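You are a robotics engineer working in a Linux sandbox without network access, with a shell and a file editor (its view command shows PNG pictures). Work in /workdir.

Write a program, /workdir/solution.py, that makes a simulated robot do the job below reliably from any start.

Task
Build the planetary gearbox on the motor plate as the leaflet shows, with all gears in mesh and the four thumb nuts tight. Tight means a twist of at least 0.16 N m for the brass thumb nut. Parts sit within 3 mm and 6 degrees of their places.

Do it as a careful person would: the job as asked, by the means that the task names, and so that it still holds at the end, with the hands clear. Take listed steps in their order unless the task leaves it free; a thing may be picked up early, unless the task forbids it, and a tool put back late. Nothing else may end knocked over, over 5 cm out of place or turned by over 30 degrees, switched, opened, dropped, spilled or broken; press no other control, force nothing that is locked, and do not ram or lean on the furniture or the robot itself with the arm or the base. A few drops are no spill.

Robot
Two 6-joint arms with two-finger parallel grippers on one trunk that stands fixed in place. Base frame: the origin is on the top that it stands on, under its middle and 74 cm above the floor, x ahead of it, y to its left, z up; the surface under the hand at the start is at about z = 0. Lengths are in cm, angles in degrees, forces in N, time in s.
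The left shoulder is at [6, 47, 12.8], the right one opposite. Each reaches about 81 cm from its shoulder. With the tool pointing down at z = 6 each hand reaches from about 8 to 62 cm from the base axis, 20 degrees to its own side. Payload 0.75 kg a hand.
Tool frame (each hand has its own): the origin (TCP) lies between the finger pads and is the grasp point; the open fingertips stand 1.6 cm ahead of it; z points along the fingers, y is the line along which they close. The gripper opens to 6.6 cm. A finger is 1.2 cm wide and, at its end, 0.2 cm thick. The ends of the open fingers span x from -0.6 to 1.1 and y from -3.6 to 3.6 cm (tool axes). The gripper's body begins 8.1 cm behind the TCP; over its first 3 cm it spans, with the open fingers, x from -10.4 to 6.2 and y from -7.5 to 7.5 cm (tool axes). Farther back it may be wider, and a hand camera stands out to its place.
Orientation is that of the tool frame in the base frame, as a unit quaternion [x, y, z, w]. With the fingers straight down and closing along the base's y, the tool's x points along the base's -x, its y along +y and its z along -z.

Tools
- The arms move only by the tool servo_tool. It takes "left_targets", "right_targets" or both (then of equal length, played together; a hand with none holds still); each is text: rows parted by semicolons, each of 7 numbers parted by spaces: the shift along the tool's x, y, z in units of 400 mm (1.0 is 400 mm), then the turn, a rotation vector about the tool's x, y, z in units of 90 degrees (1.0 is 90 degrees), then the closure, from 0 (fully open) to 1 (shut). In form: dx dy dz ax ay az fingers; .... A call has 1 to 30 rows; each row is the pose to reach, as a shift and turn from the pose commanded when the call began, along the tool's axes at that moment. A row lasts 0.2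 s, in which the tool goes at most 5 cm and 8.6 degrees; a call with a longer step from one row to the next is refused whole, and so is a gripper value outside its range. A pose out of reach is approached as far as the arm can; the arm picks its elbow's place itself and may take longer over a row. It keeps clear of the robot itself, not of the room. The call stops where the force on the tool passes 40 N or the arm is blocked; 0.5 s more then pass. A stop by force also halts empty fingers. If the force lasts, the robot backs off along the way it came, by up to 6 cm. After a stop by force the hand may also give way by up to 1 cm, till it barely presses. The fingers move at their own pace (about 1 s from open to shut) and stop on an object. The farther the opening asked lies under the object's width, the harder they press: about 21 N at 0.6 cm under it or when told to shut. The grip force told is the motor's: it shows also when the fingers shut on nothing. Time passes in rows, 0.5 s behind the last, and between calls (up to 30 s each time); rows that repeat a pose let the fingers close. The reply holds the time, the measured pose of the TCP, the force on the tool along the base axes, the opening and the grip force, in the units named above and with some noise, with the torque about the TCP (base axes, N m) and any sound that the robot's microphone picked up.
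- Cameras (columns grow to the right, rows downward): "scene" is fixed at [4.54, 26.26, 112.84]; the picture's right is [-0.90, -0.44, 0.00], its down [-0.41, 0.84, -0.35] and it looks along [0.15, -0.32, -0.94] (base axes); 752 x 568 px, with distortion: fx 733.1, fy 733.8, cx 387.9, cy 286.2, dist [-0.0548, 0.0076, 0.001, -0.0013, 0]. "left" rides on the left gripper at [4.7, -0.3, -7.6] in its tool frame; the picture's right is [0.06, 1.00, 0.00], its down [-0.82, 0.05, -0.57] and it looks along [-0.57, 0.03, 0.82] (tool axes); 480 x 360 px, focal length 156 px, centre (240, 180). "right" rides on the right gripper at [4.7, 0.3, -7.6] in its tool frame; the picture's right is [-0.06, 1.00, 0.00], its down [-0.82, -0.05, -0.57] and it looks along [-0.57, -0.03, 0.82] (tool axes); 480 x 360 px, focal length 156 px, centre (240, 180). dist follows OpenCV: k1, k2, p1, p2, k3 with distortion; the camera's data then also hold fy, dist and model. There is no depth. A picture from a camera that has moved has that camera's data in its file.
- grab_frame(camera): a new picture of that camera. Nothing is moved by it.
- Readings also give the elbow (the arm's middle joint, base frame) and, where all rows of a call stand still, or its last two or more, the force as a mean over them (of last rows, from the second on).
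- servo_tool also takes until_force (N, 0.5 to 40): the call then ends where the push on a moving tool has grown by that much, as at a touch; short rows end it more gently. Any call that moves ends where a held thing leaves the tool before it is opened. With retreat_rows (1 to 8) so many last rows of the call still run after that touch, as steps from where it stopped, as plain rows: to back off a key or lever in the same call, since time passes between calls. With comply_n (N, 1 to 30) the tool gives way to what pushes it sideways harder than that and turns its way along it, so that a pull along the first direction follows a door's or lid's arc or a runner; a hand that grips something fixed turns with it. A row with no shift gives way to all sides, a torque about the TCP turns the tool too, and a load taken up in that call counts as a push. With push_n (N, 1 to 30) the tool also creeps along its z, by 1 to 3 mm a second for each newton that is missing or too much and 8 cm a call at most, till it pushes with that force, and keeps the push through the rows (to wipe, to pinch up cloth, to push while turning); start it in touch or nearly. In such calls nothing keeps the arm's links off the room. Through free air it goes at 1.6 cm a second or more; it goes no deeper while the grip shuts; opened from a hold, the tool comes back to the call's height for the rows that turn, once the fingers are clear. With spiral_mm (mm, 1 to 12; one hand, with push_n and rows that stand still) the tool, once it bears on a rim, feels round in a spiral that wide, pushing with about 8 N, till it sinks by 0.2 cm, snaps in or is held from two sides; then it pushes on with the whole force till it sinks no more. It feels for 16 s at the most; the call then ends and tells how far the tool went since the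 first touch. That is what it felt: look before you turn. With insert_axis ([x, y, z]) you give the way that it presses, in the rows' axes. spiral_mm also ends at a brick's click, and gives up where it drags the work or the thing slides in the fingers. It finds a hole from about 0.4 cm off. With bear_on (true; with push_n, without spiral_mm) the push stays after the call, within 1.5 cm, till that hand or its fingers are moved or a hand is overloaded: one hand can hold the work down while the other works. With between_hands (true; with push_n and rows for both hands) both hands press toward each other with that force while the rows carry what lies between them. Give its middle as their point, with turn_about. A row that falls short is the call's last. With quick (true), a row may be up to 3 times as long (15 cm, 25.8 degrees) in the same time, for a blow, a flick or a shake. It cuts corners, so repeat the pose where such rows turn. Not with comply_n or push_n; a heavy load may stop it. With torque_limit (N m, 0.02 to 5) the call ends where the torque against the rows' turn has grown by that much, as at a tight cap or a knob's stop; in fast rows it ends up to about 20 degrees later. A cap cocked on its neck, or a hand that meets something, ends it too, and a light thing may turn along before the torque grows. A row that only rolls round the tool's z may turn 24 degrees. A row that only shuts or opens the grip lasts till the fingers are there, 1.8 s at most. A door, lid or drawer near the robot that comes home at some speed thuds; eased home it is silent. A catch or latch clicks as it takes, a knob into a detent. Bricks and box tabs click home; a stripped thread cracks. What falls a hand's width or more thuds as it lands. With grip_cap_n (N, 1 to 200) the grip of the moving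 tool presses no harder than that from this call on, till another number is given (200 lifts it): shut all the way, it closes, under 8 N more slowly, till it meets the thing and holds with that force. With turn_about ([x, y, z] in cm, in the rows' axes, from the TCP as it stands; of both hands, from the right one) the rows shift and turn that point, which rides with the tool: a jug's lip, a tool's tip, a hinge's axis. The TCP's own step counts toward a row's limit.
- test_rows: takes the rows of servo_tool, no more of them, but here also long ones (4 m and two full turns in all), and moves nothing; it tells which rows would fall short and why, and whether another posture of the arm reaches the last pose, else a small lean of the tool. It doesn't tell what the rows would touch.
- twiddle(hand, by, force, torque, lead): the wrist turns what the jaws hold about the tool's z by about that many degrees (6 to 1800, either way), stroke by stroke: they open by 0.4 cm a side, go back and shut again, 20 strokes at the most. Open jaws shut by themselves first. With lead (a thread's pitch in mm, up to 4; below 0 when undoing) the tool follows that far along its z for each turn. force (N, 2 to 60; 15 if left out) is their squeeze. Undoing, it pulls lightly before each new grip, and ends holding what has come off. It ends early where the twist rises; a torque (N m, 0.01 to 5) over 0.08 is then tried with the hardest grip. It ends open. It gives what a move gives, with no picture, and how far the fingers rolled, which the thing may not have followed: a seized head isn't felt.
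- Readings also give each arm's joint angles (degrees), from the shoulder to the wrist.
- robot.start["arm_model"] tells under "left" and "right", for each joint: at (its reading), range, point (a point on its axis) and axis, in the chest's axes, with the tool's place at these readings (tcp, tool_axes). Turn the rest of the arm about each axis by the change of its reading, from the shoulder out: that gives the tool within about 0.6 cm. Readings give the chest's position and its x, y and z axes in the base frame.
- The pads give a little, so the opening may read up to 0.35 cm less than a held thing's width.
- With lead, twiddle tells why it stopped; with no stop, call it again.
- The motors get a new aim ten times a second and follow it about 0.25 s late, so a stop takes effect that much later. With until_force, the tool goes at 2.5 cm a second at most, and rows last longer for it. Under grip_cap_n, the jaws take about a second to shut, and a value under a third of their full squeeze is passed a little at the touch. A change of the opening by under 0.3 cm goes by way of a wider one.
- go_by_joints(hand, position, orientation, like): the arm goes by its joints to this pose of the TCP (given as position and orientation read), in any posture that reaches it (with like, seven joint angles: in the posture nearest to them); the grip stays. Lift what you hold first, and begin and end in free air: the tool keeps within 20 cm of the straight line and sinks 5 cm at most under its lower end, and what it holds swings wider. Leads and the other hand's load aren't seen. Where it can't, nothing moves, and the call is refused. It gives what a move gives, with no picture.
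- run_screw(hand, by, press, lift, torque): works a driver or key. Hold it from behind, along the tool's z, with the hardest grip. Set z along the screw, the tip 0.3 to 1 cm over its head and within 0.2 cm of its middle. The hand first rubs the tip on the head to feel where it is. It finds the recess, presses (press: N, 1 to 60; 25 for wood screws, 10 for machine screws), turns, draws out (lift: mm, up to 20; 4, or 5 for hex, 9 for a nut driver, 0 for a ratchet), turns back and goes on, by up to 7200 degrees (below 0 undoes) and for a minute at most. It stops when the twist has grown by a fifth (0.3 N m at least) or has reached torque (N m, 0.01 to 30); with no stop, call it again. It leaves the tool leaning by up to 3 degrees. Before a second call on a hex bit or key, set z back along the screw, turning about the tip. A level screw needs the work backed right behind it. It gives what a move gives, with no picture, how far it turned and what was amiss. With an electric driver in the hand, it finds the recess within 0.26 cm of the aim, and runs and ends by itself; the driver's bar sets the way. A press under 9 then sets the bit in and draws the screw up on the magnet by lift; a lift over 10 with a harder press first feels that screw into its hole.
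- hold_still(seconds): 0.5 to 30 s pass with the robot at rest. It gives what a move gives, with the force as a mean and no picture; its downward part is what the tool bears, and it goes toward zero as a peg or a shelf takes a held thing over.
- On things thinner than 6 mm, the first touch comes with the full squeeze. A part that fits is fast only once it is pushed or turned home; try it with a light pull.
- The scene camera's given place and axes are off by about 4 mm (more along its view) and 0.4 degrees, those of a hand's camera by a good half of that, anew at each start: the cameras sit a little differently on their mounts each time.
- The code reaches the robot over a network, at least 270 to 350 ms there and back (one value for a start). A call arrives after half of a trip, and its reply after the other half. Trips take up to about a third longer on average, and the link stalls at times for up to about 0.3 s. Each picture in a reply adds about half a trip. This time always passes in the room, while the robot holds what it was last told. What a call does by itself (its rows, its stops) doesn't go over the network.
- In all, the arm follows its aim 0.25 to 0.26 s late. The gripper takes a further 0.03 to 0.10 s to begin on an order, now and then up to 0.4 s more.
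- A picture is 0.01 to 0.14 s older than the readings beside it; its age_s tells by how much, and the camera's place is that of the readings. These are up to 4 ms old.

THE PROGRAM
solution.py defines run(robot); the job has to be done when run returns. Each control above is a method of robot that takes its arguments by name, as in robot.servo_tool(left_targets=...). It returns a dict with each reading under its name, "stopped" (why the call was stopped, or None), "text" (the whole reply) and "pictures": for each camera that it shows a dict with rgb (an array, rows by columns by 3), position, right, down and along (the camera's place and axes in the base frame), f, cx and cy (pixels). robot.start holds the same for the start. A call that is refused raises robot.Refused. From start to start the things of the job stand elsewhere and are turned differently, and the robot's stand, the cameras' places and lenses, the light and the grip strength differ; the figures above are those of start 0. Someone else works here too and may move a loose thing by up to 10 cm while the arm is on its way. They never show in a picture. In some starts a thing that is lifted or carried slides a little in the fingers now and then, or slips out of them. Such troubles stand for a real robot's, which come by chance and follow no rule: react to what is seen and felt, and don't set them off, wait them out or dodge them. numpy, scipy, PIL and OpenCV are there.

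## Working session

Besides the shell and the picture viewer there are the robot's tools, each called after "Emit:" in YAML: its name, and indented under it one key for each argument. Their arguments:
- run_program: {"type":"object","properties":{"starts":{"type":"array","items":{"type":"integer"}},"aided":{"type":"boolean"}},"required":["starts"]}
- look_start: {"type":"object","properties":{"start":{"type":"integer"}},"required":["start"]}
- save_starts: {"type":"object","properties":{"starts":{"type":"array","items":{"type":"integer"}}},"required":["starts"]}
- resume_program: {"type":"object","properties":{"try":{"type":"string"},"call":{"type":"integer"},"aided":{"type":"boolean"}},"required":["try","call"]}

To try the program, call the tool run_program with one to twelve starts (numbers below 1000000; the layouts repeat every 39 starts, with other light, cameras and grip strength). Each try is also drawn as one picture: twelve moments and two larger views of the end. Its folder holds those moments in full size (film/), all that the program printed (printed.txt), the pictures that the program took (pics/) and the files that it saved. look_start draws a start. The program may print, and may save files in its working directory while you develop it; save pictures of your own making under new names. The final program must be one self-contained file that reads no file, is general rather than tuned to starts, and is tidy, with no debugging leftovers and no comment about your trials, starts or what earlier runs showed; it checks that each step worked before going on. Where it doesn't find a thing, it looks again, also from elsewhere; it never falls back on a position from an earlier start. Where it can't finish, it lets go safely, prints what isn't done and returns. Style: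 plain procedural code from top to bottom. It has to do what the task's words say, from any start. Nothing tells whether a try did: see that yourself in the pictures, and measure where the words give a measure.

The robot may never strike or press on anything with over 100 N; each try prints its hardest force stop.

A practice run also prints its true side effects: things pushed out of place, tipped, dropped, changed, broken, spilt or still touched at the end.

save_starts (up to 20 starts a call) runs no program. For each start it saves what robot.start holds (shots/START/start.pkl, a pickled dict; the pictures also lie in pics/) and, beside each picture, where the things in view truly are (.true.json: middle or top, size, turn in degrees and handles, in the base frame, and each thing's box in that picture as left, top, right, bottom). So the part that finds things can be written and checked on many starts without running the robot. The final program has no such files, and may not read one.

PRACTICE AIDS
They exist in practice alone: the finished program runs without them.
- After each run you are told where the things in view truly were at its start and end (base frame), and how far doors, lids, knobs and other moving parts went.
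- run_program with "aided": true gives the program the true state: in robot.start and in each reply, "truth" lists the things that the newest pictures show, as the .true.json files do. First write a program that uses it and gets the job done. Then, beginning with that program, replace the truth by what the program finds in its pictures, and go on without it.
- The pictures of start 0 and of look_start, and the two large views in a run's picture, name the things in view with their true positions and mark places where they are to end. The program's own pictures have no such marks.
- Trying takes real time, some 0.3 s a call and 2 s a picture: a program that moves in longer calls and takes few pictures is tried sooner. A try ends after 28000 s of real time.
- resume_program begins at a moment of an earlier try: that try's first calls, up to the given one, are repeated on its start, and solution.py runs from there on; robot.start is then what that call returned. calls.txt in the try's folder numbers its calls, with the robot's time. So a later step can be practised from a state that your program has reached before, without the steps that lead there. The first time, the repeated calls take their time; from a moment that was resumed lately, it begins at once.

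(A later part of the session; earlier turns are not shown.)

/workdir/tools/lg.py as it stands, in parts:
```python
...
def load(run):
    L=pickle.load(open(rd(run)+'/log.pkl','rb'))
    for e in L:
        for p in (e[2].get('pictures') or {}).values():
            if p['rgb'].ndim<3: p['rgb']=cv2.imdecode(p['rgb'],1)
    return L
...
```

```bash
cd /workdir && cat src/f_plan.py src/g_start.py src/z_dev.py final.sh mk.sh exp/full.py
```

```text
# ---------------------------------------------------------------- poses and ways that touch nothing

JOINT_LIMITS = np.array([[-168, -100, 6, -168, -100, -166], [168, 66, 170, 168, 121, 166]]) * DEG
HOVER, OPEN_BY, RELAY_COST = 4.5, 2.2, 2.5
TURNS = np.arange(0, 360, 15) * DEG


def grid(xs, ys, zs):
    return np.stack(np.meshgrid(xs, ys, zs), -1).reshape(-1, 3)


BODY = np.concatenate([grid(np.linspace(-2.3, 2.3, 4), np.linspace(-8.5, 8.5, 18), [-6.8]),
                       grid(np.linspace(2, 7, 6), np.linspace(-2.5, 2.5, 5), [-7.4, -11]),
                       grid(np.linspace(-10.5, -4, 6), np.linspace(-3.5, 3.5, 7), [-8.6]),
                       grid([-12.5], np.linspace(-3.5, 3.5, 7), [-10, -15])])


def gripper_points(opening):
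    points = [BODY]
    for up in np.arange(0, 8, 0.6):
        xs = np.linspace(max(-0.15 - 0.39 * up, -2.8), 0.86 + 0.2 * up + (up > 5), 2 + int(up))
        ys = opening / 2 + np.array([0.1 * up, min(0.22 + 0.43 * up, 2.6)])
        points.append(grid(xs, np.r_[ys, -ys], [TIP - up]))
    return np.concatenate(points)


def seat_of(kind, index):
    """The middle of a fitted part's foot, in the plate's frame."""
    return polar(ORBIT * (PARTS[kind]['count'] == 4), (index + 0.5) * np.pi / 2, PARTS[kind]['seat'])


def known_posts(apart_from=None, within=0.5):
    """The parts, the pins and the robot's own posts as upright tubes."""
    things = [(part['kind'], part['place']) for part in JOB['parts'] if part['evidence'] > 0.3]
    things += [(kind, apply(plate_frame(), seat_of(kind, index))) for kind, index in JOB['built']]
    posts = [(*place[:2], 6.3 if kind == 'ring' else -9, radius, place[2] + z)
             for kind, place in things for radius, z in PARTS[kind]['profile'][1:]]
    pins = [(*apply(plate_frame(), seat_of('nut', index))[:2], -9, 0.4, PLATE_TOP + PIN_TOP) for index in range(4)]
    posts = np.array(posts + pins + robot_posts())
    return posts if apart_from is None else posts[np.hypot(*(posts[:, :2] - apart_from[:2]).T) > within]


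def gaps(points, posts):
    """For each set of points, the gap to the plate, its board, the unknown things and each post."""
    x, y, z = np.moveaxis(np.float32(points), -1, 0)
    across, along = abs(x - JOB['plate'][0]), abs(y - JOB['plate'][1])
    cells = [np.clip(index, 0, size - 1).astype(int)
             for index, size in zip((z - 0.5, 2 * (x - MAP_X[0]) + 0.5, 2 * (y - MAP_Y[0]) + 0.5), JOB['room'].shape)]
    out = [np.maximum(np.maximum(across, along) - PLATE_HALF, z - PLATE_TOP),
           np.maximum(np.maximum(across - BOARD_HALF[0], along - BOARD_HALF[1]), z - 1.3),
           JOB['room'][tuple(cells)] - 0.8 - 0.08 * np.minimum(z, 12)]
    for post_x, post_y, inner, outer, top in np.float32(posts):
        distance = np.sqrt((x - post_x) ** 2 + (y - post_y) ** 2)
        out.append(np.maximum(np.maximum(distance - outer, inner - distance), z - top))
    return np.stack([gap.min(-1) for gap in out], -1)


def placed(tools, points):
    tools = np.array(tools)
    return points @ tools[:, :3, :3].transpose(0, 2, 1) + tools[:, None, :3, 3]


def clear_way(hand, goal, lowest):
    """The lowest and shortest way to a pose that keeps the hand and its load clear of everything."""
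    arm = ARM[hand]
    if JOB['room'] is None:
        return route(hand, tool_now(hand), goal, max(lowest, 17), 80)
    ways = [route(hand, tool_now(hand), goal, height, farthest)
            for height in (8, 12, 17, 22, 28) if height >= lowest for farthest in (80, 46, 34)]
    points, posts = gripper_points(arm['width'])[::2], known_posts()
    if arm['held']:
        radii = np.linspace(0, radius_of(arm['held']['kind']) + 0.3, 6)[:, None]
        points = np.r_[points, apply(arm['held']['grip'], polar(radii, np.arange(20) * np.pi / 10).reshape(-1, 3))]

    def cost(way):
        tight = np.maximum(2 - gaps(placed(way, points), posts).min(0), 0)
        return (tight ** 2).sum() + 0.02 * len(way) + 0.01 * np.mean([tool[2, 3] for tool in way])

    return min(ways, key=cost)


def travel(hand, goal):
    """Goes to a pose, by a higher way if the first is stopped; False if it isn't reached or the load is lost."""
    for lowest in (0, 22):
        know_command(hand)
        if follow(hand, [joints_for(hand, tool) for tool in clear_way(hand, goal, lowest)]):
            return True
        if ARM[hand]['held'] and not holds(hand):
            return False
    return np.linalg.norm(tool_now(hand)[:3, 3] - goal[:3, 3]) < 2


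def grasp(kind, style):
    """The tool's pose in the frame of a part; the style is its lean and, on the ring, the side of the middle."""
    (lean, side), (tip, along, _) = style, PARTS[kind]['grip']
    rotation = facing(45 * DEG * (kind == 'brace'), lean * DEG)
    return pose(rotation, np.array([0, side * RING_WALL, tip + 0.5 * abs(np.sin(lean * DEG))]) - rotation @ [along, 0, TIP])


def fallen_grasp(kind, frame, yaw, lean):
    """The tool's pose round the waist of a fallen part, with the fingertips just off the table."""
    waist, rotation = apply(frame, UP * (PARTS[kind]['height'] / 2 + 0.25)), facing(yaw, lean)
    depth = min(0.45, (waist[2] - 0.1 - 0.5 * abs(np.sin(lean))) / np.cos(lean))
    return pose(rotation, waist - rotation @ [0.35, 0, TIP - depth])


def crowding(kind, place, tools):
    """For each of these poses of the tool round a part, how close it comes to other things."""
    on_plate = place[2] > 3
    points = placed(tools, gripper_points(PARTS[kind]['grip'][2] + (0.8 if on_plate else OPEN_BY)))
    posts = known_posts(place, 0.5 if on_plate else min(radius_of(kind) + 0.5, 3))
    posts = posts[np.hypot(*(posts[:, :2] - place[:2]).T) - posts[:, 3] < 20]
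    room = np.c_[gaps(points, posts)[:, int(on_plate):], points[:, :len(BODY), 2].min(1) - 1]
    return (4 * np.maximum(0.9 - room, 0) ** 2 + 5 * (room < 0.1)).sum(1)


def strain(hand, tool, headroom=2.5):
    """How awkward a pose, and one that much higher, is for the arm; inf where it can't take them."""
    longest = max(span(hand, tool), span(hand, shifted(tool, UP * headroom)))
    q = joints_for(hand, tool) if longest < LONGEST_SPAN else JOINT_LIMITS[0]
    return 0.3 * max(longest - 58.5, 0) + 0.15 * q[5] ** 2 if ((q > JOINT_LIMITS[0]) & (q < JOINT_LIMITS[1])).all() else np.inf


def grasp_options(kind, place, turn, headroom=2.5, hands=HANDS):
    """For each hand and style, the cost and the turn of the best grasp of a part that stands at this place."""
    turns, options = turn + TURNS[::6 if kind == 'brace' else 1], {}
    for style in [(lean, side) for lean in (0, 10, -10, 20, -20, 30, -30, 40) for side in ((-1, 1) if kind == 'ring' else (0,))]:
        tools = [standing(np.r_[place, one]) @ grasp(kind, style) for one in turns]
        shared = crowding(kind, place, tools) + (style[0] / (16 if place[2] > 3 else 35)) ** 2
        for hand in hands:
            costs = shared + [strain(hand, tool, headroom) for tool in tools]
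            if costs.min() < np.inf:
                options[hand, style] = costs.min(), turns[costs.argmin()]
    return options


def doubt(part, key):
    """What its earlier misses add to the cost of taking a part with this hand and style."""
    return len(part['tried']) + part['tried'].count(key) + 3 * part['doubts'] + 2 * (part['evidence'] < 1.5)


def pick_options(part):
    x, y = min(((part['place'] - arm['shoulder'])[:2] for arm in ARM.values()), key=np.linalg.norm)
    options = grasp_options(part['kind'], part['place'], np.angle(part['arms']) / 4 if part['kind'] == 'brace' else np.arctan2(y, x))
    return {key: (cost + doubt(part, key), turn) for key, (cost, turn) in options.items()}


def seat_options(kind, index):
    options = grasp_options(kind, apply(plate_frame(), seat_of(kind, index)), JOB['plate'][2] + 45 * DEG,
                            PIN_TOP + 0.5 - PARTS[kind]['seat'], JOB['placers'])
    return {key: value for key, value in options.items() if kind != 'nut' or key[1][0] == 0}


def best_pair(first, second):
    """The cost, and the hand and style, of the best grip that serves at both ends of a move."""
    return min(((first[key][0] + second[key][0], key) for key in first if key in second), default=(np.inf, None))


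def free_spots(kind, hands, near):
    """The ten best bare places on the table for these hands."""
    spots = grid(np.arange(9, 52, 3.0), np.arange(-45, 46, 3.0), [0])
    room = gaps(spots[:, None], known_posts()).min(1) - radius_of(kind)
    room -= 9 * (np.abs(spots[:, :2] - JOB['plate'][:2]).max(1) < PLATE_HALF + radius_of(kind) + 4)
    costs = 0.03 * np.linalg.norm(spots - near, axis=1) + np.maximum(4.5 - room, 0) ** 2
    for hand in hands:
        costs += (0.1 * (np.hypot(*(spots[:, :2] - ARM[hand]['shoulder'][:2]).T) - 37)) ** 2
    return [spots[k] for k in np.argsort(costs)[:10] if room[k] > 1]


def candidates(kind):
    """The listed parts of a kind, the surest first."""
    return sorted((part for part in JOB['parts'] if part['kind'] == kind and part['evidence'] > 0.12),
                  key=lambda part: (part['doubts'], -part['evidence']))


def righting_moves(part):
    """The ways to take a fallen part with the hand leaning one way and set it down with the hand leaning the other."""
    kind, tilt, moves = part['kind'], part['tilt'], []
    wanted = min(tilt + 10 * DEG, 80 * DEG)
    for turn in part['turn'] + TURNS[::1 if tilt > 3 else 12 if kind == 'spacer' else 24]:
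        frame = resting(kind, np.r_[part['place'], turn], tilt)
        for side, lean, swing in ((0, -35, 80), (0, -15, 60), (0, 10, 35), (1, 45, 80), (1, 25, 60), (1, 0, 35)):
            tool, swing = fallen_grasp(kind, frame, turn + side * np.pi, lean * DEG), min(swing * DEG, wanted)
            shared = crowding(kind, part['place'], [tool])[0] + 7 * (wanted - swing)
            for key in ((hand, (lean, side)) for hand in HANDS):
                moves.append({'cost': shared + strain(key[0], tool, 4) + doubt(part, key), 'part': part, 'key': key, 'turn': turn,
                              'hold': invert(frame) @ tool, 'tilt': tilt - swing, 'spots': []})
    return moves


def choose_move(kind):
    """The easiest next move for a part of this kind: onto the plate, to a spot from which it gets there, or upright."""
    free = [index for index in range(PARTS[kind]['count']) if (kind, index) not in JOB['built']]
    parts = candidates(kind)[:len(free)]
    seats = {index: seat_options(kind, index) for index in free}
    easiest = min(seats.values(), key=lambda options: min(options.values(), default=(np.inf,)))
    picks = [(part, pick_options(part)) for part in parts if not part['tilt']]
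    moves = [move for part in parts if part['tilt'] for move in righting_moves(part)]
    for part, options in picks:
        for index in free:
            cost, key = best_pair(options, seats[index])
            if key:
                moves.append({'cost': cost, 'part': part, 'key': key, 'turn': options[key][1], 'hold': grasp(kind, key[1]),
                              'index': index, 'end turn': seats[index][key][1]})
    for part, options in picks if easiest else ():
        least = min(options.values(), default=(np.inf,))[0] + min(easiest.values())[0] + RELAY_COST
        if least < min((move['cost'] for move in moves), default=np.inf):
            for spot in free_spots(kind, [min(one, key=one.get)[0] for one in (options, easiest)], part['place']):
                there = grasp_options(kind, spot, 0)
                cost, key = best_pair(options, there)
                if key:
                    moves.append({'cost': cost + best_pair(there, easiest)[0] + RELAY_COST + 3 * part['relays'], 'part': part,
                                  'key': key, 'turn': options[key][1], 'hold': grasp(kind, key[1]), 'spots': [spot]})
    return min((move for move in moves if move['cost'] < np.inf), key=lambda move: move['cost'], default=None)


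# ---------------------------------------------------------------- getting to know the table

# Where each hand looks from: heading and distance from its shoulder, and lean.
SURVEY = ((30, 19, 10), (10, 19, -12), (-20, 19, 10), (-45, 19, -12), (-70, 19, 10), (-100, 19, -12),
          (-85, 46, 10), (-45, 46, 10), (-5, 46, 10), (35, 46, 10))


def outward(hand):
    return 1 if hand == 'left' else -1


def park(hand):
    want_opening(hand, FULL_OPENING)
    travel(hand, stance_pose(hand, [outward(hand) * 5 * DEG, 22, 24, 0, 0]))


def take_turn(hand):
    """Gets the other hand out of this one's way."""
    if JOB['busy'] not in (None, hand):
        park(JOB['busy'])
    JOB['busy'] = hand


def survey(turn=0):
    """Pictures of the whole table from both hands and, with the hands drawn back, from the scene camera."""
    views = []
    for hand in HANDS:
        take_turn(hand)
        want_opening(hand, FULL_OPENING)
        for heading, distance, lean in SURVEY:
            travel(hand, stance_pose(hand, [outward(hand) * heading * DEG, distance, 29, turn * DEG, lean * DEG]))
            views.append(look(hand))
    take_turn(None)
    return views + [plain_view('scene', JOB['robot'].grab_frame(camera='scene')['pictures']['scene'])]


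def plate_viewpoint(hand, back, z, yaw, lean):
    """A pose that looks at the plate from this far back, or from farther and higher if the arm is too short."""
    offset = JOB['plate'][:2] - ARM[hand]['shoulder'][:2]
    for short in np.arange(0, 40, 0.5):
        far = min(short / 10, 1)
        slant = np.clip(np.arctan2(back + short + 7, z + 6 * far) - 20 * DEG, lean * DEG, 40 * DEG)
        tool = stance_pose(hand, [np.arctan2(offset[1], offset[0]), np.hypot(*offset) - back - short, z + 6 * far,
                                  yaw * (1 - 0.6 * far) * DEG, slant])
        if span(hand, tool) < LONGEST_SPAN - 1:
            break
    return tool


def learn_arm(hand):
    """Looks at the plate from several sides to find the arm's errors; gives the pictures."""
    take_turn(hand)
    views, count = [], 0
    for viewpoint in ((0, 19, 0, 0), (1, 16, 70, 0), (1, 16, -70, 0), (3, 16, 0, 20), (12, 24, 0, 0), (2, 18, 35, -10), (2, 18, -35, 10)):
        travel(hand, plate_viewpoint(hand, *viewpoint))
        views.append(look(hand))
        place = spot_plate(views[-1], JOB['plate'], (8, 8))[0]
        fit = fit_plate(views[-1], invert(plate_frame(place)) @ views[-1]['camera'], (12, 8, 4, 2, 2),
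                        np.r_[[0.08] * 3, [1.5] * 3] / (1 + (count > 0)))
        say(hand, 'plate', place, fit['x'] * [57, 57, 57, 1, 1, 1], fit['sides'], round(fit['share'], 2))
        if fit['sides'] >= 3 and fit['share'] > 0.68:
            note_sighting(views[-1], fit)
            calibrate()
            count += 1
        if count == 5:
            break
    if count >= 3:
        JOB['placers'].append(hand)
    say(hand, ARM[hand]['errors'][:6] / DEG, JOB['plate'])
    return views


def get_ready():
    """Finds the plate, the arms' errors, the parts and what stands in the way; False if the plate isn't found."""
    for hand in HANDS:
        seat_camera(hand, [JOB['robot'].start['pictures'][hand]])
        park(hand)
    for turn in (0, 40):
        views = survey(turn)
        learn_wood(views)
        guesses = [spot_plate(view, [30, 5], (17, 45)) for view in views]
        JOB['plate'] = JOB['plate guess'] = max(guesses, key=lambda guess: guess[1])[0]
        for hand in HANDS:
            if np.hypot(*(JOB['plate'] - ARM[hand]['shoulder'])[:2]) < 69:
                views += learn_arm(hand)
        if JOB['placers']:
            break
        JOB['sightings'].clear()
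    else:
        return False
    scene, (guess, _) = views[2 * len(SURVEY)], guesses[-1]
    JOB['scene shift'] = (JOB['plate'] - guess) * [1, 1, 0] * (np.hypot(*(JOB['plate'] - guess)[:2]) < 3)
    scene['camera'] = shifted(scene['camera'], JOB['scene shift'])
    for name in sorted(HANDS + ('scene',), key=lambda name: (name not in JOB['placers'], name != 'scene')):
        own = [view for view in views if view['name'] == name]
        if name in HANDS and name not in JOB['placers']:
            calibrate_on_parts(name, [place_view(view) for view in own])
        for view in own:
            note_parts(view if view is scene else place_view(view))
    map_table(views)
    return True

import pickle, traceback, time, os
LOG = []
OUT = open('trace.txt', 'a')
np.set_printoptions(precision=2, suppress=True, linewidth=220)
NAMES = {'sun': 'sun gear', 'planet': 'planet gear', 'spacer': 'pin spacer', 'bearing': 'planet bearing', 'ring': 'ring gear', 'brace': 'cross brace', 'nut': 'brass thumb nut'}
DEV = {'first': 0}
def say(*a): print('%4d' % (len(LOG) - 1 + DEV['first']), *a, file=OUT, flush=True)
class Spy:
    def __init__(s, robot): s.r = robot; s.start = robot.start; s.Refused = robot.Refused; s.truth = robot.start.get('truth') or []; s.last = robot.start; LOG.append(('start', {}, robot.start))
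    def __getattr__(s, name):
        def f(**k):
            r = getattr(s.r, name)(**k)
            e = dict(r)
            if r.get('pictures'): e['pictures'] = {c: dict(p, rgb=cv2.imencode('.png', p['rgb'])[1]) for c, p in r['pictures'].items()}
            LOG.append((name, k, e, {h: {n: (v.copy() if hasattr(v, 'copy') else v) for n, v in ARM[h].items()} for h in HANDS}, JOB.get('plate')))
            if r.get('truth'): s.truth = r['truth']
            if 'clock' in r: s.last = r
            odd = {a: b for a, b in r.items() if not a.startswith(('left_', 'right_', 'chest', 'text', 'truth', 'pictures', 'clock', 'left joints', 'right joints', 'stopped', 'taken', 'stops so'))}
            if (r['stopped'] and 'torque grew' not in r['stopped']) or odd: say('!!', name, r['stopped'], odd)
            return r
        return f
def tru(kind, frame):
    T = [t for t in JOB['robot'].truth if t['name'] == NAMES[kind]]
    if not T: return ''
    t = min(T, key=lambda t: np.hypot(*(np.array(t['centre'][:2]) - frame[:2, 3])))
    return 'TRUE %s yaw %s tilt %s z %s' % (t['centre'][:2], t['yaw'], t['tilt'], t['foot_top_z'][0])
def force(h): return JOB['robot'].last[h + '_wrist_force']
def checkpoint():
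    job = {k: v for k, v in JOB.items() if k not in ('robot', 'room')}
    if not DEV.get('room'): DEV['room'] = 1; np.savez_compressed('room.npz', room=JOB['room'].clip(-30, 30).astype(np.float16))
    pickle.dump((ARM, job), open('state_%d.pkl' % (len(LOG) - 1 + DEV['first']), 'wb'))
_choose = choose_move
def choose_move(kind):
    checkpoint(); say('t', JOB['robot'].last.get('clock')); return _choose(kind)
def restore(robot, run, call):
    arm, job = pickle.load(open('/workdir/runs/%s/state_%d.pkl' % (run, call), 'rb'))
    JOB.update(job, robot=robot, room=np.load('/workdir/runs/%s/room.npz' % run)['room'].astype(np.float32)); DEV['first'] = call
    for h in HANDS: ARM[h].update(arm[h])
    for p in JOB['parts']: p.setdefault('tried', []); p.setdefault('relays', 0); p.setdefault('tilt', 0)
    JOB.setdefault('lost', [])
_run = run
def run(robot):
    try: main(Spy(robot))
    except Exception: say(traceback.format_exc()); print("crashed")
    finally: pickle.dump(LOG, open('log.pkl', 'wb'))
#!/bin/bash
cd /workdir; cat src/[a-h]_*.py | grep -vE '^\s*say\(' > solution.py; python -m py_compile solution.py && wc -l solution.py
#!/bin/bash
cd /workdir; cat src/[a-y]_*.py "$@" src/z_dev.py > solution.py; python -m py_compile solution.py

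def main(robot):
    _run(robot)
```

```bash
cd /workdir && sed -n 1,200p runs/035_start57/trace.txt | cut -c1-220 | tail -50
```

```text
  49 left plate [28.5   6.25  0.  ] [-2.81 -1.19  1.54  0.16 -1.1  -0.81] 4 0.98
  51 left plate [29.49  4.41  0.  ] [ 0.4   0.11  1.69 -0.32  0.25  0.18] 4 0.88
  54 left plate [29.24  4.87  0.  ] [-0.33  0.13 -0.39 -0.17 -0.26 -0.12] 4 0.97
  56 left plate [29.48  4.74  0.  ] [ 0.    0.11 -0.27  0.17 -0.02  0.1 ] 4 0.94
  58 left plate [29.13  5.15  0.  ] [ 0.76  1.54  1.18 -1.06  0.39  0.24] 3 0.75
  58 left [-0.09  0.01 -0.26 -0.04 -1.83  2.43] [29.21  4.87 -0.01]
  62 right plate [28.96  5.37  0.  ] [-2.1  -3.56 -3.4   1.87 -1.08  0.37] 4 0.89
  64 right plate [30.24  5.78  0.  ] [-3.43  2.65  3.67 -1.35 -0.16 -1.1 ] 4 0.82
  66 right plate [29.12  5.04  0.  ] [ 0.43  0.7  -0.28 -0.09  0.17  0.38] 4 0.86
  68 right plate [29.12  5.06  0.  ] [-0.38  0.85 -0.11 -0.16 -0.06  0.1 ] 4 0.93
  70 right plate [29.    4.84  0.  ] [-0.03  0.58 -0.86 -0.09 -0.04  0.07] 4 0.77
  70 right [-0.83  0.32 -0.37  0.56  0.5  -0.37] [29.12  4.84 -0.01]
  70 t 129.1
  70 MOVE sun [42.43  5.38] left (0, 0) 0 1.2 0 TRUE [41.6, 5.8] yaw 1.0 tilt 0 z 0.0
  74    locate [42.28  5.59  0.13] 296.2 0.96 56 56 by [-0.15  0.2   0.13]
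  76    locate [42.28  5.61  0.09] 296.2 0.96 56 56 by [-0.    0.03 -0.04]
  76    miss [0.02 0.09 0.05]
  79    held [-0.65  1.92  0.   -0.05  0.   -0.1 ] 0.83 1.68
  81    plate [-0.22  0.02 -0.01  0.02 -0.07 -0.02] 3 0.93 137
  81    held [-0.08  1.35 -0.   -0.18  0.02 -0.11] 0.73 1.68
  84    plate [-0.02 -0.    0.05 -0.02 -0.02  0.02] 4 0.95 129
  84    held [-0.25  1.97  0.   -0.19 -0.01 -0.18] 0.76 1.68
  84    above [-0.04  0.01  3.16] TRUE [28.5, 4.8] yaw -22.0 tilt 1 z 8.7
  85 !! servo_tool stopped in row 10 (left hand): the held thing left the tool; the commanded pose is now the measured one {}
  85    worked [-0.14  0.05  2.03] 1.75 [-0.8, 0.7, -0.9]
  89    plate [-0.   -0.03 -0.04  0.01 -0.    0.  ] 4 0.94 144
  89    seated [-0.01 -0.02  0.24] 0.3 TRUE [28.7, 0.9] yaw 8.0 tilt 108 z 4.4
  89    RETRY sun False None 0.17
  92 LOST sun [29.12  4.64  9.2 ] 0.48
  96    look round 0 1
  98    look round 100 1
 101    look round -100 1
 101     [([28.7, 0.9, 7.2], 108)]
 101 t 203.7
 101 SURVEY
 145 t 291.2
 145 SURVEY
 188 t 376.4
 188 SURVEY
 231 t 459.5
```

```bash
cd /workdir && awk '$1>=495 && $1<=640' runs/035_start81/trace.txt | grep -v stroke | cut -c1-200 | head -90
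```

```text
 495    twists [0.1  0.14 0.26 0.26]
 498    plate [-0.11 -0.11 -0.05 -0.01 -0.02 -0.  ] 3 0.96 47
 498    seated [ 0.02  0.02 -0.08] 0.85 TRUE [7.1, 33.9] yaw 50.0 tilt 0 z 0.0
 498 t 1086.3
 498 MOVE nut [56.48 35.15] left (0, 0) 1 0.7 0 TRUE [7.1, 33.9] yaw 50.0 tilt 0 z 0.0
 502    rests ['0: 1.65 0.95', '57: 0.98 0.57', '90: 0.68 0.38', '180: 0.99 0.56'] 1.0
 502    locate [56.36 35.38  0.25] 61.8 0.95 120 120 by [-0.12  0.23  0.25]
 504    rests ['0: 1.51 0.86', '57: 0.69 0.38', '90: 0.83 0.52', '180: 0.92 0.57'] 1.0
 504    locate [56.34 35.38  0.16] 61.8 0.85 120 120 by [-0.03 -0.01 -0.09]
 504    miss [0.09 0.03 0.09]
 507    held [-0.55 -0.01  0.   -0.   -0.01 -0.06] 0.81 2.34
 510    plate [0.03 0.09 0.01 0.03 0.01 0.03] 3 0.81 78
 510    held [-0.21 -0.55 -0.   -0.01  0.   -0.05] 0.81 2.34
 512    plate [-0.09  0.03  0.01  0.05  0.02  0.01] 3 0.85 75
 512    held [ 0.13  0.85  0.   -0.05  0.   -0.01] 0.78 2.34
 512    above [0.04 0.16 6.63] TRUE [7.1, 33.9] yaw 50.0 tilt 0 z 0.0
 513 !! servo_tool stopped in row 7 (left hand): the force on the tool passed its limit at 40 N (the readings are from after the stop); the commanded pose is now the measured one {}
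 513    worked [-0.06  0.03  5.87] 5.16 [-0.7, 0.7, -1.0]
 554    twists [0.06 0.07 0.09 0.16 0.17 0.22 0.24 0.26 0.28]
 557    plate [ 0.03  0.06  0.04  0.06 -0.02  0.01] 3 0.89 83
 557    seated [0.01 0.03 0.06] 0.76 TRUE [7.1, 33.9] yaw 50.0 tilt 0 z 0.0
 557 t 1242.5
 557 SURVEY
 602 t 1333.6
 602 MOVE nut [ 7.02 33.62] left (-30, 0) [array([15.,  6.,  0.])] 7.1 0 TRUE [7.1, 33.9] yaw 50.0 tilt 0 z 0.0
 604    rests ['0: 0.54 0.31', '57: 0.71 0.41', '90: 0.66 0.40', '180: 0.42 0.29'] 0.98
 604    locate [ 7.06 33.87 -0.26] -55.6 0.57 120 120 by [ 0.03  0.25 -0.26]
 604    NOT THERE
 606    look round 0 1
 608    look round 100 1
 611    look round -100 1
 611 t 1364.1
 611 MOVE nut [ 7.23 33.76] left (-30, 0) [array([15.,  6.,  0.])] 11.6 0 TRUE [7.1, 33.9] yaw 50.0 tilt 0 z 0.0
 613    rests ['0: 0.42 0.20', '57: 0.63 0.36', '90: 0.59 0.35', '180: 0.25 0.14'] 0.95
 613    locate [ 7.09 33.85 -0.16] -69.6 0.57 120 120 by [-0.15  0.08 -0.16]
 613    NOT THERE
 615    look round 0 1
 617    look round 100 1
 620    look round -100 1
 620 t 1391.2
 620 SURVEY
```

```bash
cd /workdir && awk '$1>=160 && $1<=470' runs/035_start104/trace.txt | grep -vE "stroke|plate |held |above|worked|down |miss| t [0-9]" | cut -c1-170 | head -110
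```

```text
 162    seated [-0.05  0.03  0.13] 0.83 TRUE [36.1, -12.7] yaw -148.0 tilt 0 z 6.0
 162 MOVE planet [ 22.24 -32.44] right (0, 0) 0 0.0 0 TRUE [22.1, -32.3] yaw -65.0 tilt 0 z 0.0
 164    locate [ 22.27 -32.64   0.07] 41.9 0.92 80 80 by [ 0.04 -0.2   0.07]
 166    locate [ 22.29 -32.65  -0.02] 41.9 0.82 80 80 by [ 0.01 -0.01 -0.09]
 170 LOST planet [ 29.45 -17.14  16.15] 0.0
 172     [([24.4, -27.6, 1.2], 0), ([39.2, -38.8, 1.2], 0), ([15.4, -0.7, 1.2], 0), ([31.7, -25.1, 1.2], 0)]
 172 MOVE planet [ 31.96 -25.35] right (0, 0) 0 0.0 0 TRUE [31.7, -25.1] yaw -168.0 tilt 0 z 0.0
 175    locate [ 31.83 -25.47   0.09] 39.8 0.88 80 80 by [-0.13 -0.13  0.09]
 177    locate [ 31.84 -25.5    0.08] 39.8 0.85 80 80 by [ 0.01 -0.02 -0.01]
 191    seated [-0.08  0.04  0.22] 0.66 TRUE [36.1, -7.3] yaw -163.0 tilt 0 z 6.0
 191 MOVE planet [ 39.42 -39.25] right (0, 0) 2 0.0 0 TRUE [39.2, -38.8] yaw -104.0 tilt 0 z 0.0
 193    locate [ 39.28 -39.26  -0.08] 13.1 0.94 80 80 by [-0.14 -0.01 -0.08]
 195    locate [ 39.21 -39.3    0.05] 13.1 0.81 80 80 by [-0.07 -0.04  0.13]
 207    CAUGHT 3.34
 212    seated [-0.01  0.03 -0.21] 0.69 TRUE [30.8, -12.6] yaw -84.0 tilt 0 z 6.0
 212 MOVE planet [15.59 -0.97] right (0, 0) 1 0.3 0 TRUE [15.4, -0.7] yaw 66.0 tilt 0 z 0.0
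 214    locate [14.2  -1.67 -0.  ] 78.2 0.1 80 80 by [-1.39 -0.7  -0.  ]
 214    NOT THERE
 216    look round 0 1
 218    look round 100 1
 221    look round -100 1
 221 MOVE planet [7.19 8.38] right (-10, 0) 1 4.3 0 TRUE [7.2, -3.6] yaw 66.0 tilt 0 z 0.0
 223    locate [8.28 7.44 0.01] 1.8 0.05 80 80 by [ 1.09 -0.94  0.01]
 223    NOT THERE
 227    look round 0 1
 229    look round 100 0
 229 MOVE planet [ 24.76 -28.78] right (0, 0) 1 2.3 0 TRUE [24.4, -27.6] yaw -64.0 tilt 0 z 0.0
 232    locate [ 24.61 -27.97  -0.05] 44.2 0.71 80 80 by [-0.16  0.81 -0.05]
 234    locate [ 24.57 -28.05   0.07] 44.2 0.89 80 80 by [-0.04 -0.08  0.11]
 248    seated [0.   0.   0.36] 0.68 TRUE [30.8, -7.3] yaw 26.0 tilt 0 z 6.0
 248 MOVE planet [-0.58 10.62] left (-20, 0) [array([18.,  0.,  0.])] 5.9 0 TRUE [7.2, -3.6] yaw 66.0 tilt 0 z 0.0
 253    locate [ 0.83 12.1   0.04] 139.7 0.1 80 80 by [1.41 1.48 0.04]
 253    NOT THERE
 256    look round 0 1
 258    look round 100 1
 261    look round -100 1
 261 SURVEY
 305 MOVE planet [ 7.56 -4.  ] left (-30, 0) [array([15.,  3.,  0.])] 6.5 0 TRUE [7.2, -3.6] yaw 66.0 tilt 0 z 0.0
 308    locate [ 7.31 -3.93 -0.46] 327.9 0.57 80 80 by [-0.25  0.07 -0.46]
 308    NOT THERE
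 310    look round 0 1
 313    look round 100 1
 316    look round -100 1
 316 MOVE planet [ 23.57 -54.74] right (0, 0) 3 2.7 0 TRUE [30.8, -12.7] yaw -86.0 tilt 0 z 6.0
 320    locate [ 22.99 -54.95   0.25] 66.2 0.34 80 80 by [-0.59 -0.2   0.25]
 320    NOT THERE
 322    look round 0 1
 324    look round 100 1
 327    look round -100 1
 327 MOVE planet [ 23.51 -54.95] right (10, 0) 3 7.9 0 TRUE [30.8, -12.7] yaw -86.0 tilt 0 z 6.0
 329    locate [ 24.02 -54.8    0.04] 245.6 0.39 80 80 by [0.51 0.15 0.04]
 329    NOT THERE
 331    look round 0 1
 333    look round 100 1
 336    look round -100 1
 336 SURVEY
 380 MOVE planet [ 7.25 -3.74] right (-30, 0) [array([ 15., -15.,   0.])] 11.0 0 TRUE [7.2, -3.6] yaw 66.0 tilt 0 z 0.0
 383    locate [ 7.46 -3.71 -0.41] 328.4 0.69 80 80 by [ 0.22  0.03 -0.41]
 385    locate [ 7.37 -3.85 -0.25] 328.4 0.89 80 80 by [-0.09 -0.14  0.16]
 387    locate [ 7.4  -3.84 -0.21] 328.4 0.89 80 80 by [0.03 0.01 0.04]
 390    relay
 390    put [ 15. -15.   0.] 0.0
 395 MOVE planet [ 15.09 -15.03] right (0, 0) 3 0.3 0 TRUE [14.8, -14.8] yaw 175.0 tilt 0 z 0.0
 397    locate [ 15.11 -15.06  -0.11] 74.1 0.9 80 80 by [ 0.03 -0.02 -0.11]
 399    locate [ 15.08 -15.09  -0.1 ] 74.1 0.94 80 80 by [-0.03 -0.03  0.01]
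 425    seated [-0.06 -0.02  0.2 ] 0.75 TRUE [36.1, -12.7] yaw -116.0 tilt 0 z 6.0
 425 MOVE ring [32.45 11.53] right (0, 1) 0 0.6 0 TRUE [32.0, 12.0] yaw -56.0 tilt 0 z 0.0
 427    locate [32.43 11.62 -0.1 ] 141.7 0.85 130 180 by [-0.02  0.09 -0.1 ]
 429    locate [32.43 11.58 -0.13] 141.7 0.68 78 180 by [ 0.   -0.04 -0.03]
 430    NOT HELD 1.34
 432 MOVE ring [32.43 11.62] right (0, -1) 0 1.7 0 TRUE [31.9, 11.8] yaw -56.0 tilt 0 z 0.0
 435    locate [32.31 11.46 -0.04] -8.2 0.87 117 180 by [-0.12 -0.16 -0.04]
 437    locate [32.31 11.46 -0.07] -8.2 0.6 60 180 by [-0.   -0.   -0.04]
 451    seated [-0.07  0.08  0.05] 0.76 TRUE [33.4, -9.9] yaw 38.0 tilt 0 z 5.8
 451 MOVE spacer [ 14.89 -29.16] right (0, 0) 1 0.0 0 TRUE [14.6, -28.7] yaw -132.0 tilt 0 z 0.0
 453    rests ['0: 1.90 1.00', '90: 0.89 0.42'] 1.0
 453    locate [ 14.76 -28.8   -0.36] 63.5 0.86 72 72 by [-0.13  0.36 -0.36]
 455    rests ['0: 1.80 0.92', '90: 0.86 0.38'] 1.0
 455    locate [ 14.77 -28.82  -0.27] 63.5 0.88 72 72 by [ 0.01 -0.02  0.09]
 469    seated [ 0.03 -0.03 -0.15] 0.32 TRUE [30.8, -7.4] yaw -143.0 tilt 0 z 7.1
 469 MOVE spacer [ 17.83 -24.72] right (0, 0) 3 0.0 0 TRUE [17.6, -24.3] yaw 137.0 tilt 0 z 0.0
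```

```bash
cd /workdir && awk '$1>=640' runs/035_start81/trace.txt | grep -v stroke | cut -c1-200 | head -30; cat tools/pics.py; cat tools/show.py; rm -f view/a.png; python tools/pics.py 2 1.5 035_start81:604 035_start81:613 035_start104:308 035_start104:320
```

```text
 664 t 1480.5
 664 MOVE nut [ 7.32 33.82] left (-20, 0) [array([15., -3.,  0.])] 15.9 0 TRUE [7.1, 33.9] yaw 50.0 tilt 0 z 0.0
 666    rests ['0: 0.27 0.12', '57: 0.43 0.26', '90: 0.52 0.34', '180: 0.22 0.16'] 0.75
 666    locate [ 7.08 33.81 -0.04] -69.3 0.67 96 96 by [-0.23 -0.02 -0.04]
 668    rests ['0: 1.03 0.66', '57: 0.40 0.23', '90: 0.43 0.20', '180: 0.44 0.29'] 1.0
 668    locate [ 7.11 33.84  0.03] -69.3 0.69 96 96 by [0.02 0.04 0.07]
 668    miss [0.06 0.04 0.07]
 671    held [-0.3  -0.31  0.    0.01  0.   -0.02] 0.74 2.4
 671    relay
 671    put [15. -3.  0.] 0.1
 672 !! servo_tool None {'left hand out of reach, approached as far as the arm can': 'row 15 (row 15: joint 5 at its end (1 is at the shoulder); short by 0.5 cm and 0.0 degrees)'}
 674 !! servo_tool None {'left hand out of reach, approached as far as the arm can': 'row 1 (row 1: joint 5 at its end (1 is at the shoulder); short by 2.6 cm and 1.0 degrees)'}
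 674    put [ 9. 12.  0.] 0.2
 680 t 1521.3
 680 MOVE nut [ 9.02 12.11] left (0, 0) 2 0.1 0 TRUE [8.8, 12.2] yaw 134.0 tilt 0 z 0.0
 682    rests ['0: 1.54 0.81', '57: 1.07 0.67', '90: 1.00 0.58', '180: 0.91 0.41'] 1.0
 682    locate [ 9.02 12.1  -0.03] -70.0 0.78 120 120 by [-0.01 -0.01 -0.03]
 684    rests ['0: 1.60 0.90', '57: 0.95 0.58', '90: 0.73 0.39', '180: 0.87 0.51'] 1.0
 684    locate [ 9.   12.18  0.05] -70.0 0.88 120 120 by [-0.01  0.09  0.07]
 684    miss [0.13 0.03 0.15]
 687    held [ 0.   -0.1   0.    0.01  0.   -0.06] 0.68 2.38
 689    plate [ 0.04  0.   -0.01  0.02 -0.02 -0.01] 3 0.78 72
 689    held [-0.73  1.73  0.   -0.01  0.   -0.06] 0.8 2.38
 691    plate [ 0.02 -0.02  0.04  0.02 -0.02 -0.02] 1 0.76 66
 691    held [-0.27  0.13 -0.    0.   -0.   -0.04] 0.75 2.38
 691    above [-0.01  0.13  6.58] TRUE [25.9, 2.4] yaw 144.0 tilt 2 z 12.3
 692    worked [ 0.04 -0.02  5.75] 5.16 [-2.0, 1.7, 11.8]
 730    twists [0.04 0.14 0.18 0.25 0.27 0.28]
 733    plate [ 0.23 -0.01  0.05 -0.01 -0.14 -0.09] 1 0.38 56
 733    seated [ 0.01  0.09 -0.23] 0.69 TRUE [25.8, 2.3] yaw 143.0 tilt 0 z 10.7
"""pics.py cols scale run:call ... : the pictures of these calls"""
import sys; sys.path.insert(0,'/workdir/tools')
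from ds import *
ims=[];lab=[];C={}
for a in sys.argv[3:]:
    run,call=a.split(':')
    if run not in C: C[run]=pickle.load(open(rd(run)+'/log.pkl','rb'))
    for c,p in C[run][int(call)][2]['pictures'].items():
        if int(call)==0 and c!='scene': continue
        im=p['rgb'] if p['rgb'].ndim==3 else cv2.imdecode(p['rgb'],1)
        if im.shape[1]>480 and len(sys.argv)>4: im=cv2.resize(im,(480,362),interpolation=cv2.INTER_AREA)[:360]
        ims.append(im[...,::-1]); lab.append(a)
mont(ims,'/workdir/view/a.png',int(sys.argv[1]),float(sys.argv[2]),lab)
"""show.py pkl run:call ... : locate pictures with the model's dots (green hit, magenta miss)"""
import sys; sys.path.insert(0,'/workdir/tools')
from ds import *; import loc,types
G=prog(); P=types.SimpleNamespace(**G)
items=pickle.load(open('/workdir/'+sys.argv[1],'rb'))
ims=[];lab=[]
for a in sys.argv[2:]:
    run,call=a.split(':')
    for it in items:
        if it['run'].endswith('start'+run) and it['call']==int(call) and it['what']=='locate':
            v,rgb=loc.view(P,it); x=np.r_[it['nums'][:3],np.radians(it['nums'][3])]
            f=P.fit_part(v,it['kind'],x,x,[.01,.01,.01],(1.5,))
            cam=P.invert(P.standing(f['x']))@v['camera']
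            px=P.project(v,cam,P.part_edges(it['kind'],cam)[:,:3]); c=px.mean(0).round().astype(int)
            Rr=int(min(170,max(45,abs(px-c).max()*1.5))); N=380
            if it['kind']=='ring': c=np.array([240,180]); Rr=200
            crop=cv2.getRectSubPix(rgb,(2*Rr+1,2*Rr+1),(float(c[0]),float(c[1])))[...,::-1]; S=N/(2*Rr+1)
            crop=np.uint8(255*(cv2.resize(crop,(N,N),interpolation=cv2.INTER_CUBIC)/255.)**.8).copy()
            for p,h,s in list(zip(px,f['hits'],f['seen']))[::1]:
                if s: cv2.circle(crop,tuple(((p-c+Rr+.5)*S-.5).round().astype(int)),1,(0,255,0) if h else (255,0,255),-1)
            ims.append(crop); lab.append('%s %s %.2f'%(a,it['kind'],f['share']))
mont(ims,'/workdir/view/a.png',4,1,lab)
```

View /workdir/view/a.png

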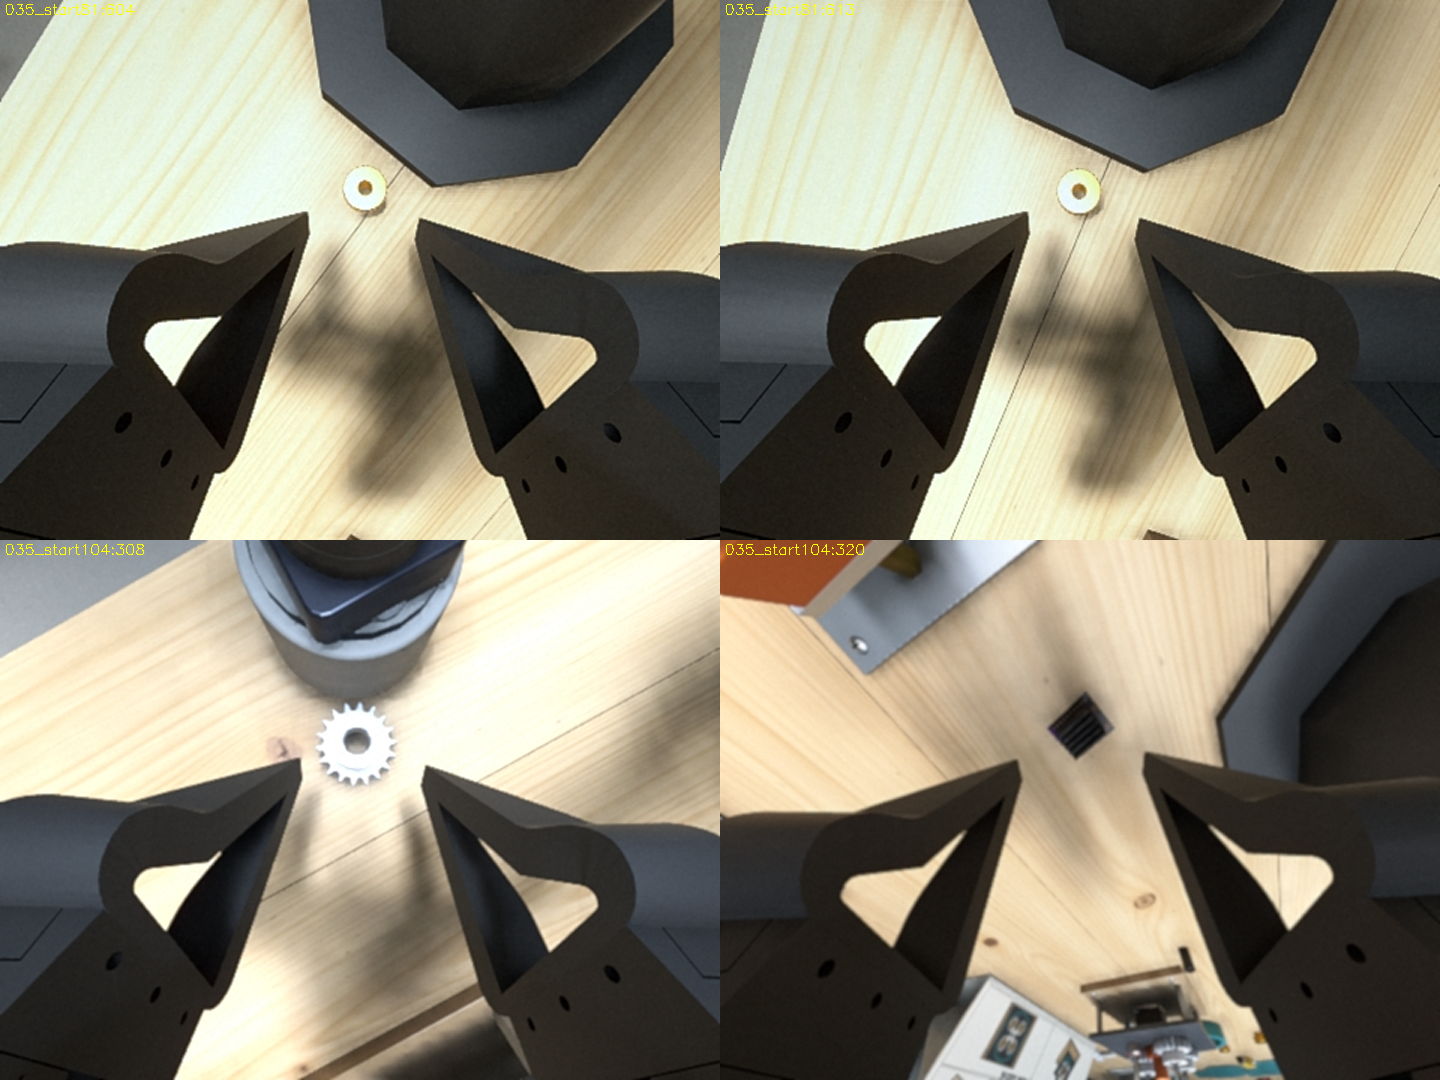

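```bash
cd /workdir && for d in runs/02[0-9]_* runs/03[0-35]_*; do [ -f $d/trace.txt ] && grep -A5 -E "^ *[0-9]+ LOST" $d/trace.txt | grep -E "LOST|\[\(" | sed "s|^|$(basename $d) |" | cut -c1-190; done | head -70; ls runs | cut -c1-3 | uniq -c | tail -16 | tr '\n' ' '
```

```text
020_start6  107 LOST bearing [38.78 -1.96 16.03] 0.0
020_start6  108     [([18.2, 7.2, 0.6], 0), ([31.2, 2.4, 6.5], 0), ([44.8, 2.1, 0.6], 180), ([29.1, -42.4, 0.6], 0)]
020_start8  450 LOST nut [30.53  1.92 13.3 ] 6.59
020_start8  459     [([36.2, 7.7, 11.5], 0)]
028_start53  324 LOST spacer [36.    2.08 12.79] 0.72
028_start53  326     [([36.2, -2.7, 8.4], 0), ([30.9, 2.7, 8.4], 0), ([38.2, 3.2, 8.9], 91), ([30.9, -2.7, 8.4], 0)]
028_start57  345 LOST brace [39.3  39.79 10.05] 0.0
028_start57  350     [([40.6, 48.5, 0.5], 0)]
033_start57   87 LOST bearing [ 19.2  -15.62  14.72] 0.0
033_start57   94     [([19.5, -11.3, 0.6], 0), ([6.7, -5.1, 0.6], 0), ([14.9, -26.7, 0.6], 0), ([30.8, -13.6, 0.6], 0)]
033_start57  388 LOST nut [20.93 16.32 13.53] 0.0
033_start57  398     [([13.3, 14.3, 1.1], 54)]
033_start73  408 LOST nut [36.58 31.59 11.37] 0.0
033_start73  413     [([18.8, 55.7, 0.9], 0)]
033_start73  602 LOST nut [26.05  7.66 13.53] 1.45
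033_start73  611     [([31.2, 12.7, 11.5], 0)]
035_start104  170 LOST planet [ 29.45 -17.14  16.15] 0.0
035_start104  172     [([24.4, -27.6, 1.2], 0), ([39.2, -38.8, 1.2], 0), ([15.4, -0.7, 1.2], 0), ([31.7, -25.1, 1.2], 0)]
035_start57   92 LOST sun [29.12  4.64  9.2 ] 0.48
035_start57  101     [([28.7, 0.9, 7.2], 108)]
     12 020       1 021       1 022       1 023       1 024       1 025       1 026       1 027      12 028       1 029       1 030       1 031       1 032      12 033       1 034      12 035 
```

```bash
cd /workdir && python - <<'E'
import pickle
L=pickle.load(open('runs/035_start57/log.pkl','rb'))
for i in range(83,90):
    n,k,r=L[i][:3]
    print(i,n,r.get('clock'),r.get('left_position'),r.get('left_grip_width'),r.get('left_grasp_force'),r.get('left_wrist_force'),[ (t['name'],t['centre'],t['tilt']) for t in r.get('truth',[]) if 'sun' in t['name'] or 'plate' in t['name']])
print(L[85][2]['text'][:900]); print(L[86][2]['text'][:600])
E
rm -f view/a.png; python tools/pics.py 2 1.5 035_start57:84 035_start57:89 035_start57:96 028_start53:326
```

```text
83 servo_tool 164.3 [28.9, 5.23, 12.15] 1.68 26.0 [0.4, -0.6, 1.5] [('sun gear', [28.5, 4.8, 10.4], 1)]
84 grab_frame None None None None None [('sun gear', [28.5, 4.8, 10.4], 1)]
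85 servo_tool 168.2 [28.83, 5.21, 11.03] 0.0 15.5 [-0.8, 0.7, -0.9] [('sun gear', [28.7, 0.9, 7.2], 108)]
86 servo_tool 170.1 [28.97, 5.31, 12.15] 0.0 15.7 [3.2, -5.9, 0.9] [('sun gear', [28.7, 0.9, 7.2], 108)]
87 servo_tool 172.6 [28.97, 5.31, 12.17] 2.7 0.1 [-1.6, 0.8, -0.5] [('sun gear', [28.7, 0.9, 7.2], 108)]
88 servo_tool 174.4 [28.93, 5.34, 13.66] 2.7 0.1 [0.5, -1.0, -1.7] [('sun gear', [28.7, 0.9, 7.2], 108)]
89 grab_frame None None None None None [('sun gear', [28.7, 0.9, 7.2], 108)]
clock: 168.2
left_position: [28.83, 5.21, 11.03]
left_orientation: [0.694, 0.72, 0.003, -0.022]
left_wrist_force: [-0.8, 0.7, -0.9]
left_wrist_torque: [-0.12, -0.04, -0.02]
left_grip_width: 0.0
left_grasp_force: 15.5
left_joint angles: [61.2, 27.4, 0.0, 73.6, 0.4, 81.6, -26.8]
left_elbow: [15.2, 30.3, 36.7]
right_position: [27.7, -48.87, 23.82]
right_orientation: [0.042, 0.999, -0.005, 0.001]
right_wrist_force: [0.2, -0.2, 0.7]
right_wrist_torque: [0.04, 0.05, -0.02]
right_grip_width: 6.59
right_grasp_force: 0.0
right_joint angles: [-4.3, -26.9, 0.0, 114.0, -0.6, 92.8, 0.4]
right_elbow: [-2.19, -46.42, 42.29]
left joints allow a turn about the tool's z of: [140.0, -200.0]
chest position: [-0.01, -0.0, 12.81]
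chest axes: [[1.0, 0.0, 0.0], [0.0, 1.0, 0.0], [0.0, 0.0, 1.0]]
stopped in row 10 (left hand): the held thing left the tool; the commanded pose is now the measured one
clock: 170.1
left_position: [28.97, 5.31, 12.15]
left_orientation: [0.694, 0.72, -0.004, -0.009]
left_wrist_force: [3.2, -5.9, 0.9]
left_wrist_torque: [0.07, 0.02, -0.01]
left_grip_width: 0.0
left_grasp_force: 15.7
left_joint angles: [60.8, 25.7, 0.0, 74.1, 0.8, 81.1, -27.3]
left_elbow: [15.0, 31.01, 37.3]
right_position: [27.7, -48.87, 23.82]
right_orientation: [0.042, 0.999, -0.005, 0.001]
right_wrist_force: [-0.7, -1.0, 0.0]
right_wrist_torque: [0.03, 0.09, -0.02]
right_grip_width: 6.59
right_grasp_force: 0.0
right_joint angles: [-4.3, -26.9, 0.0, 114.0, -0.6, 92.8, 0.4]
right_elbow: [-2.19
```

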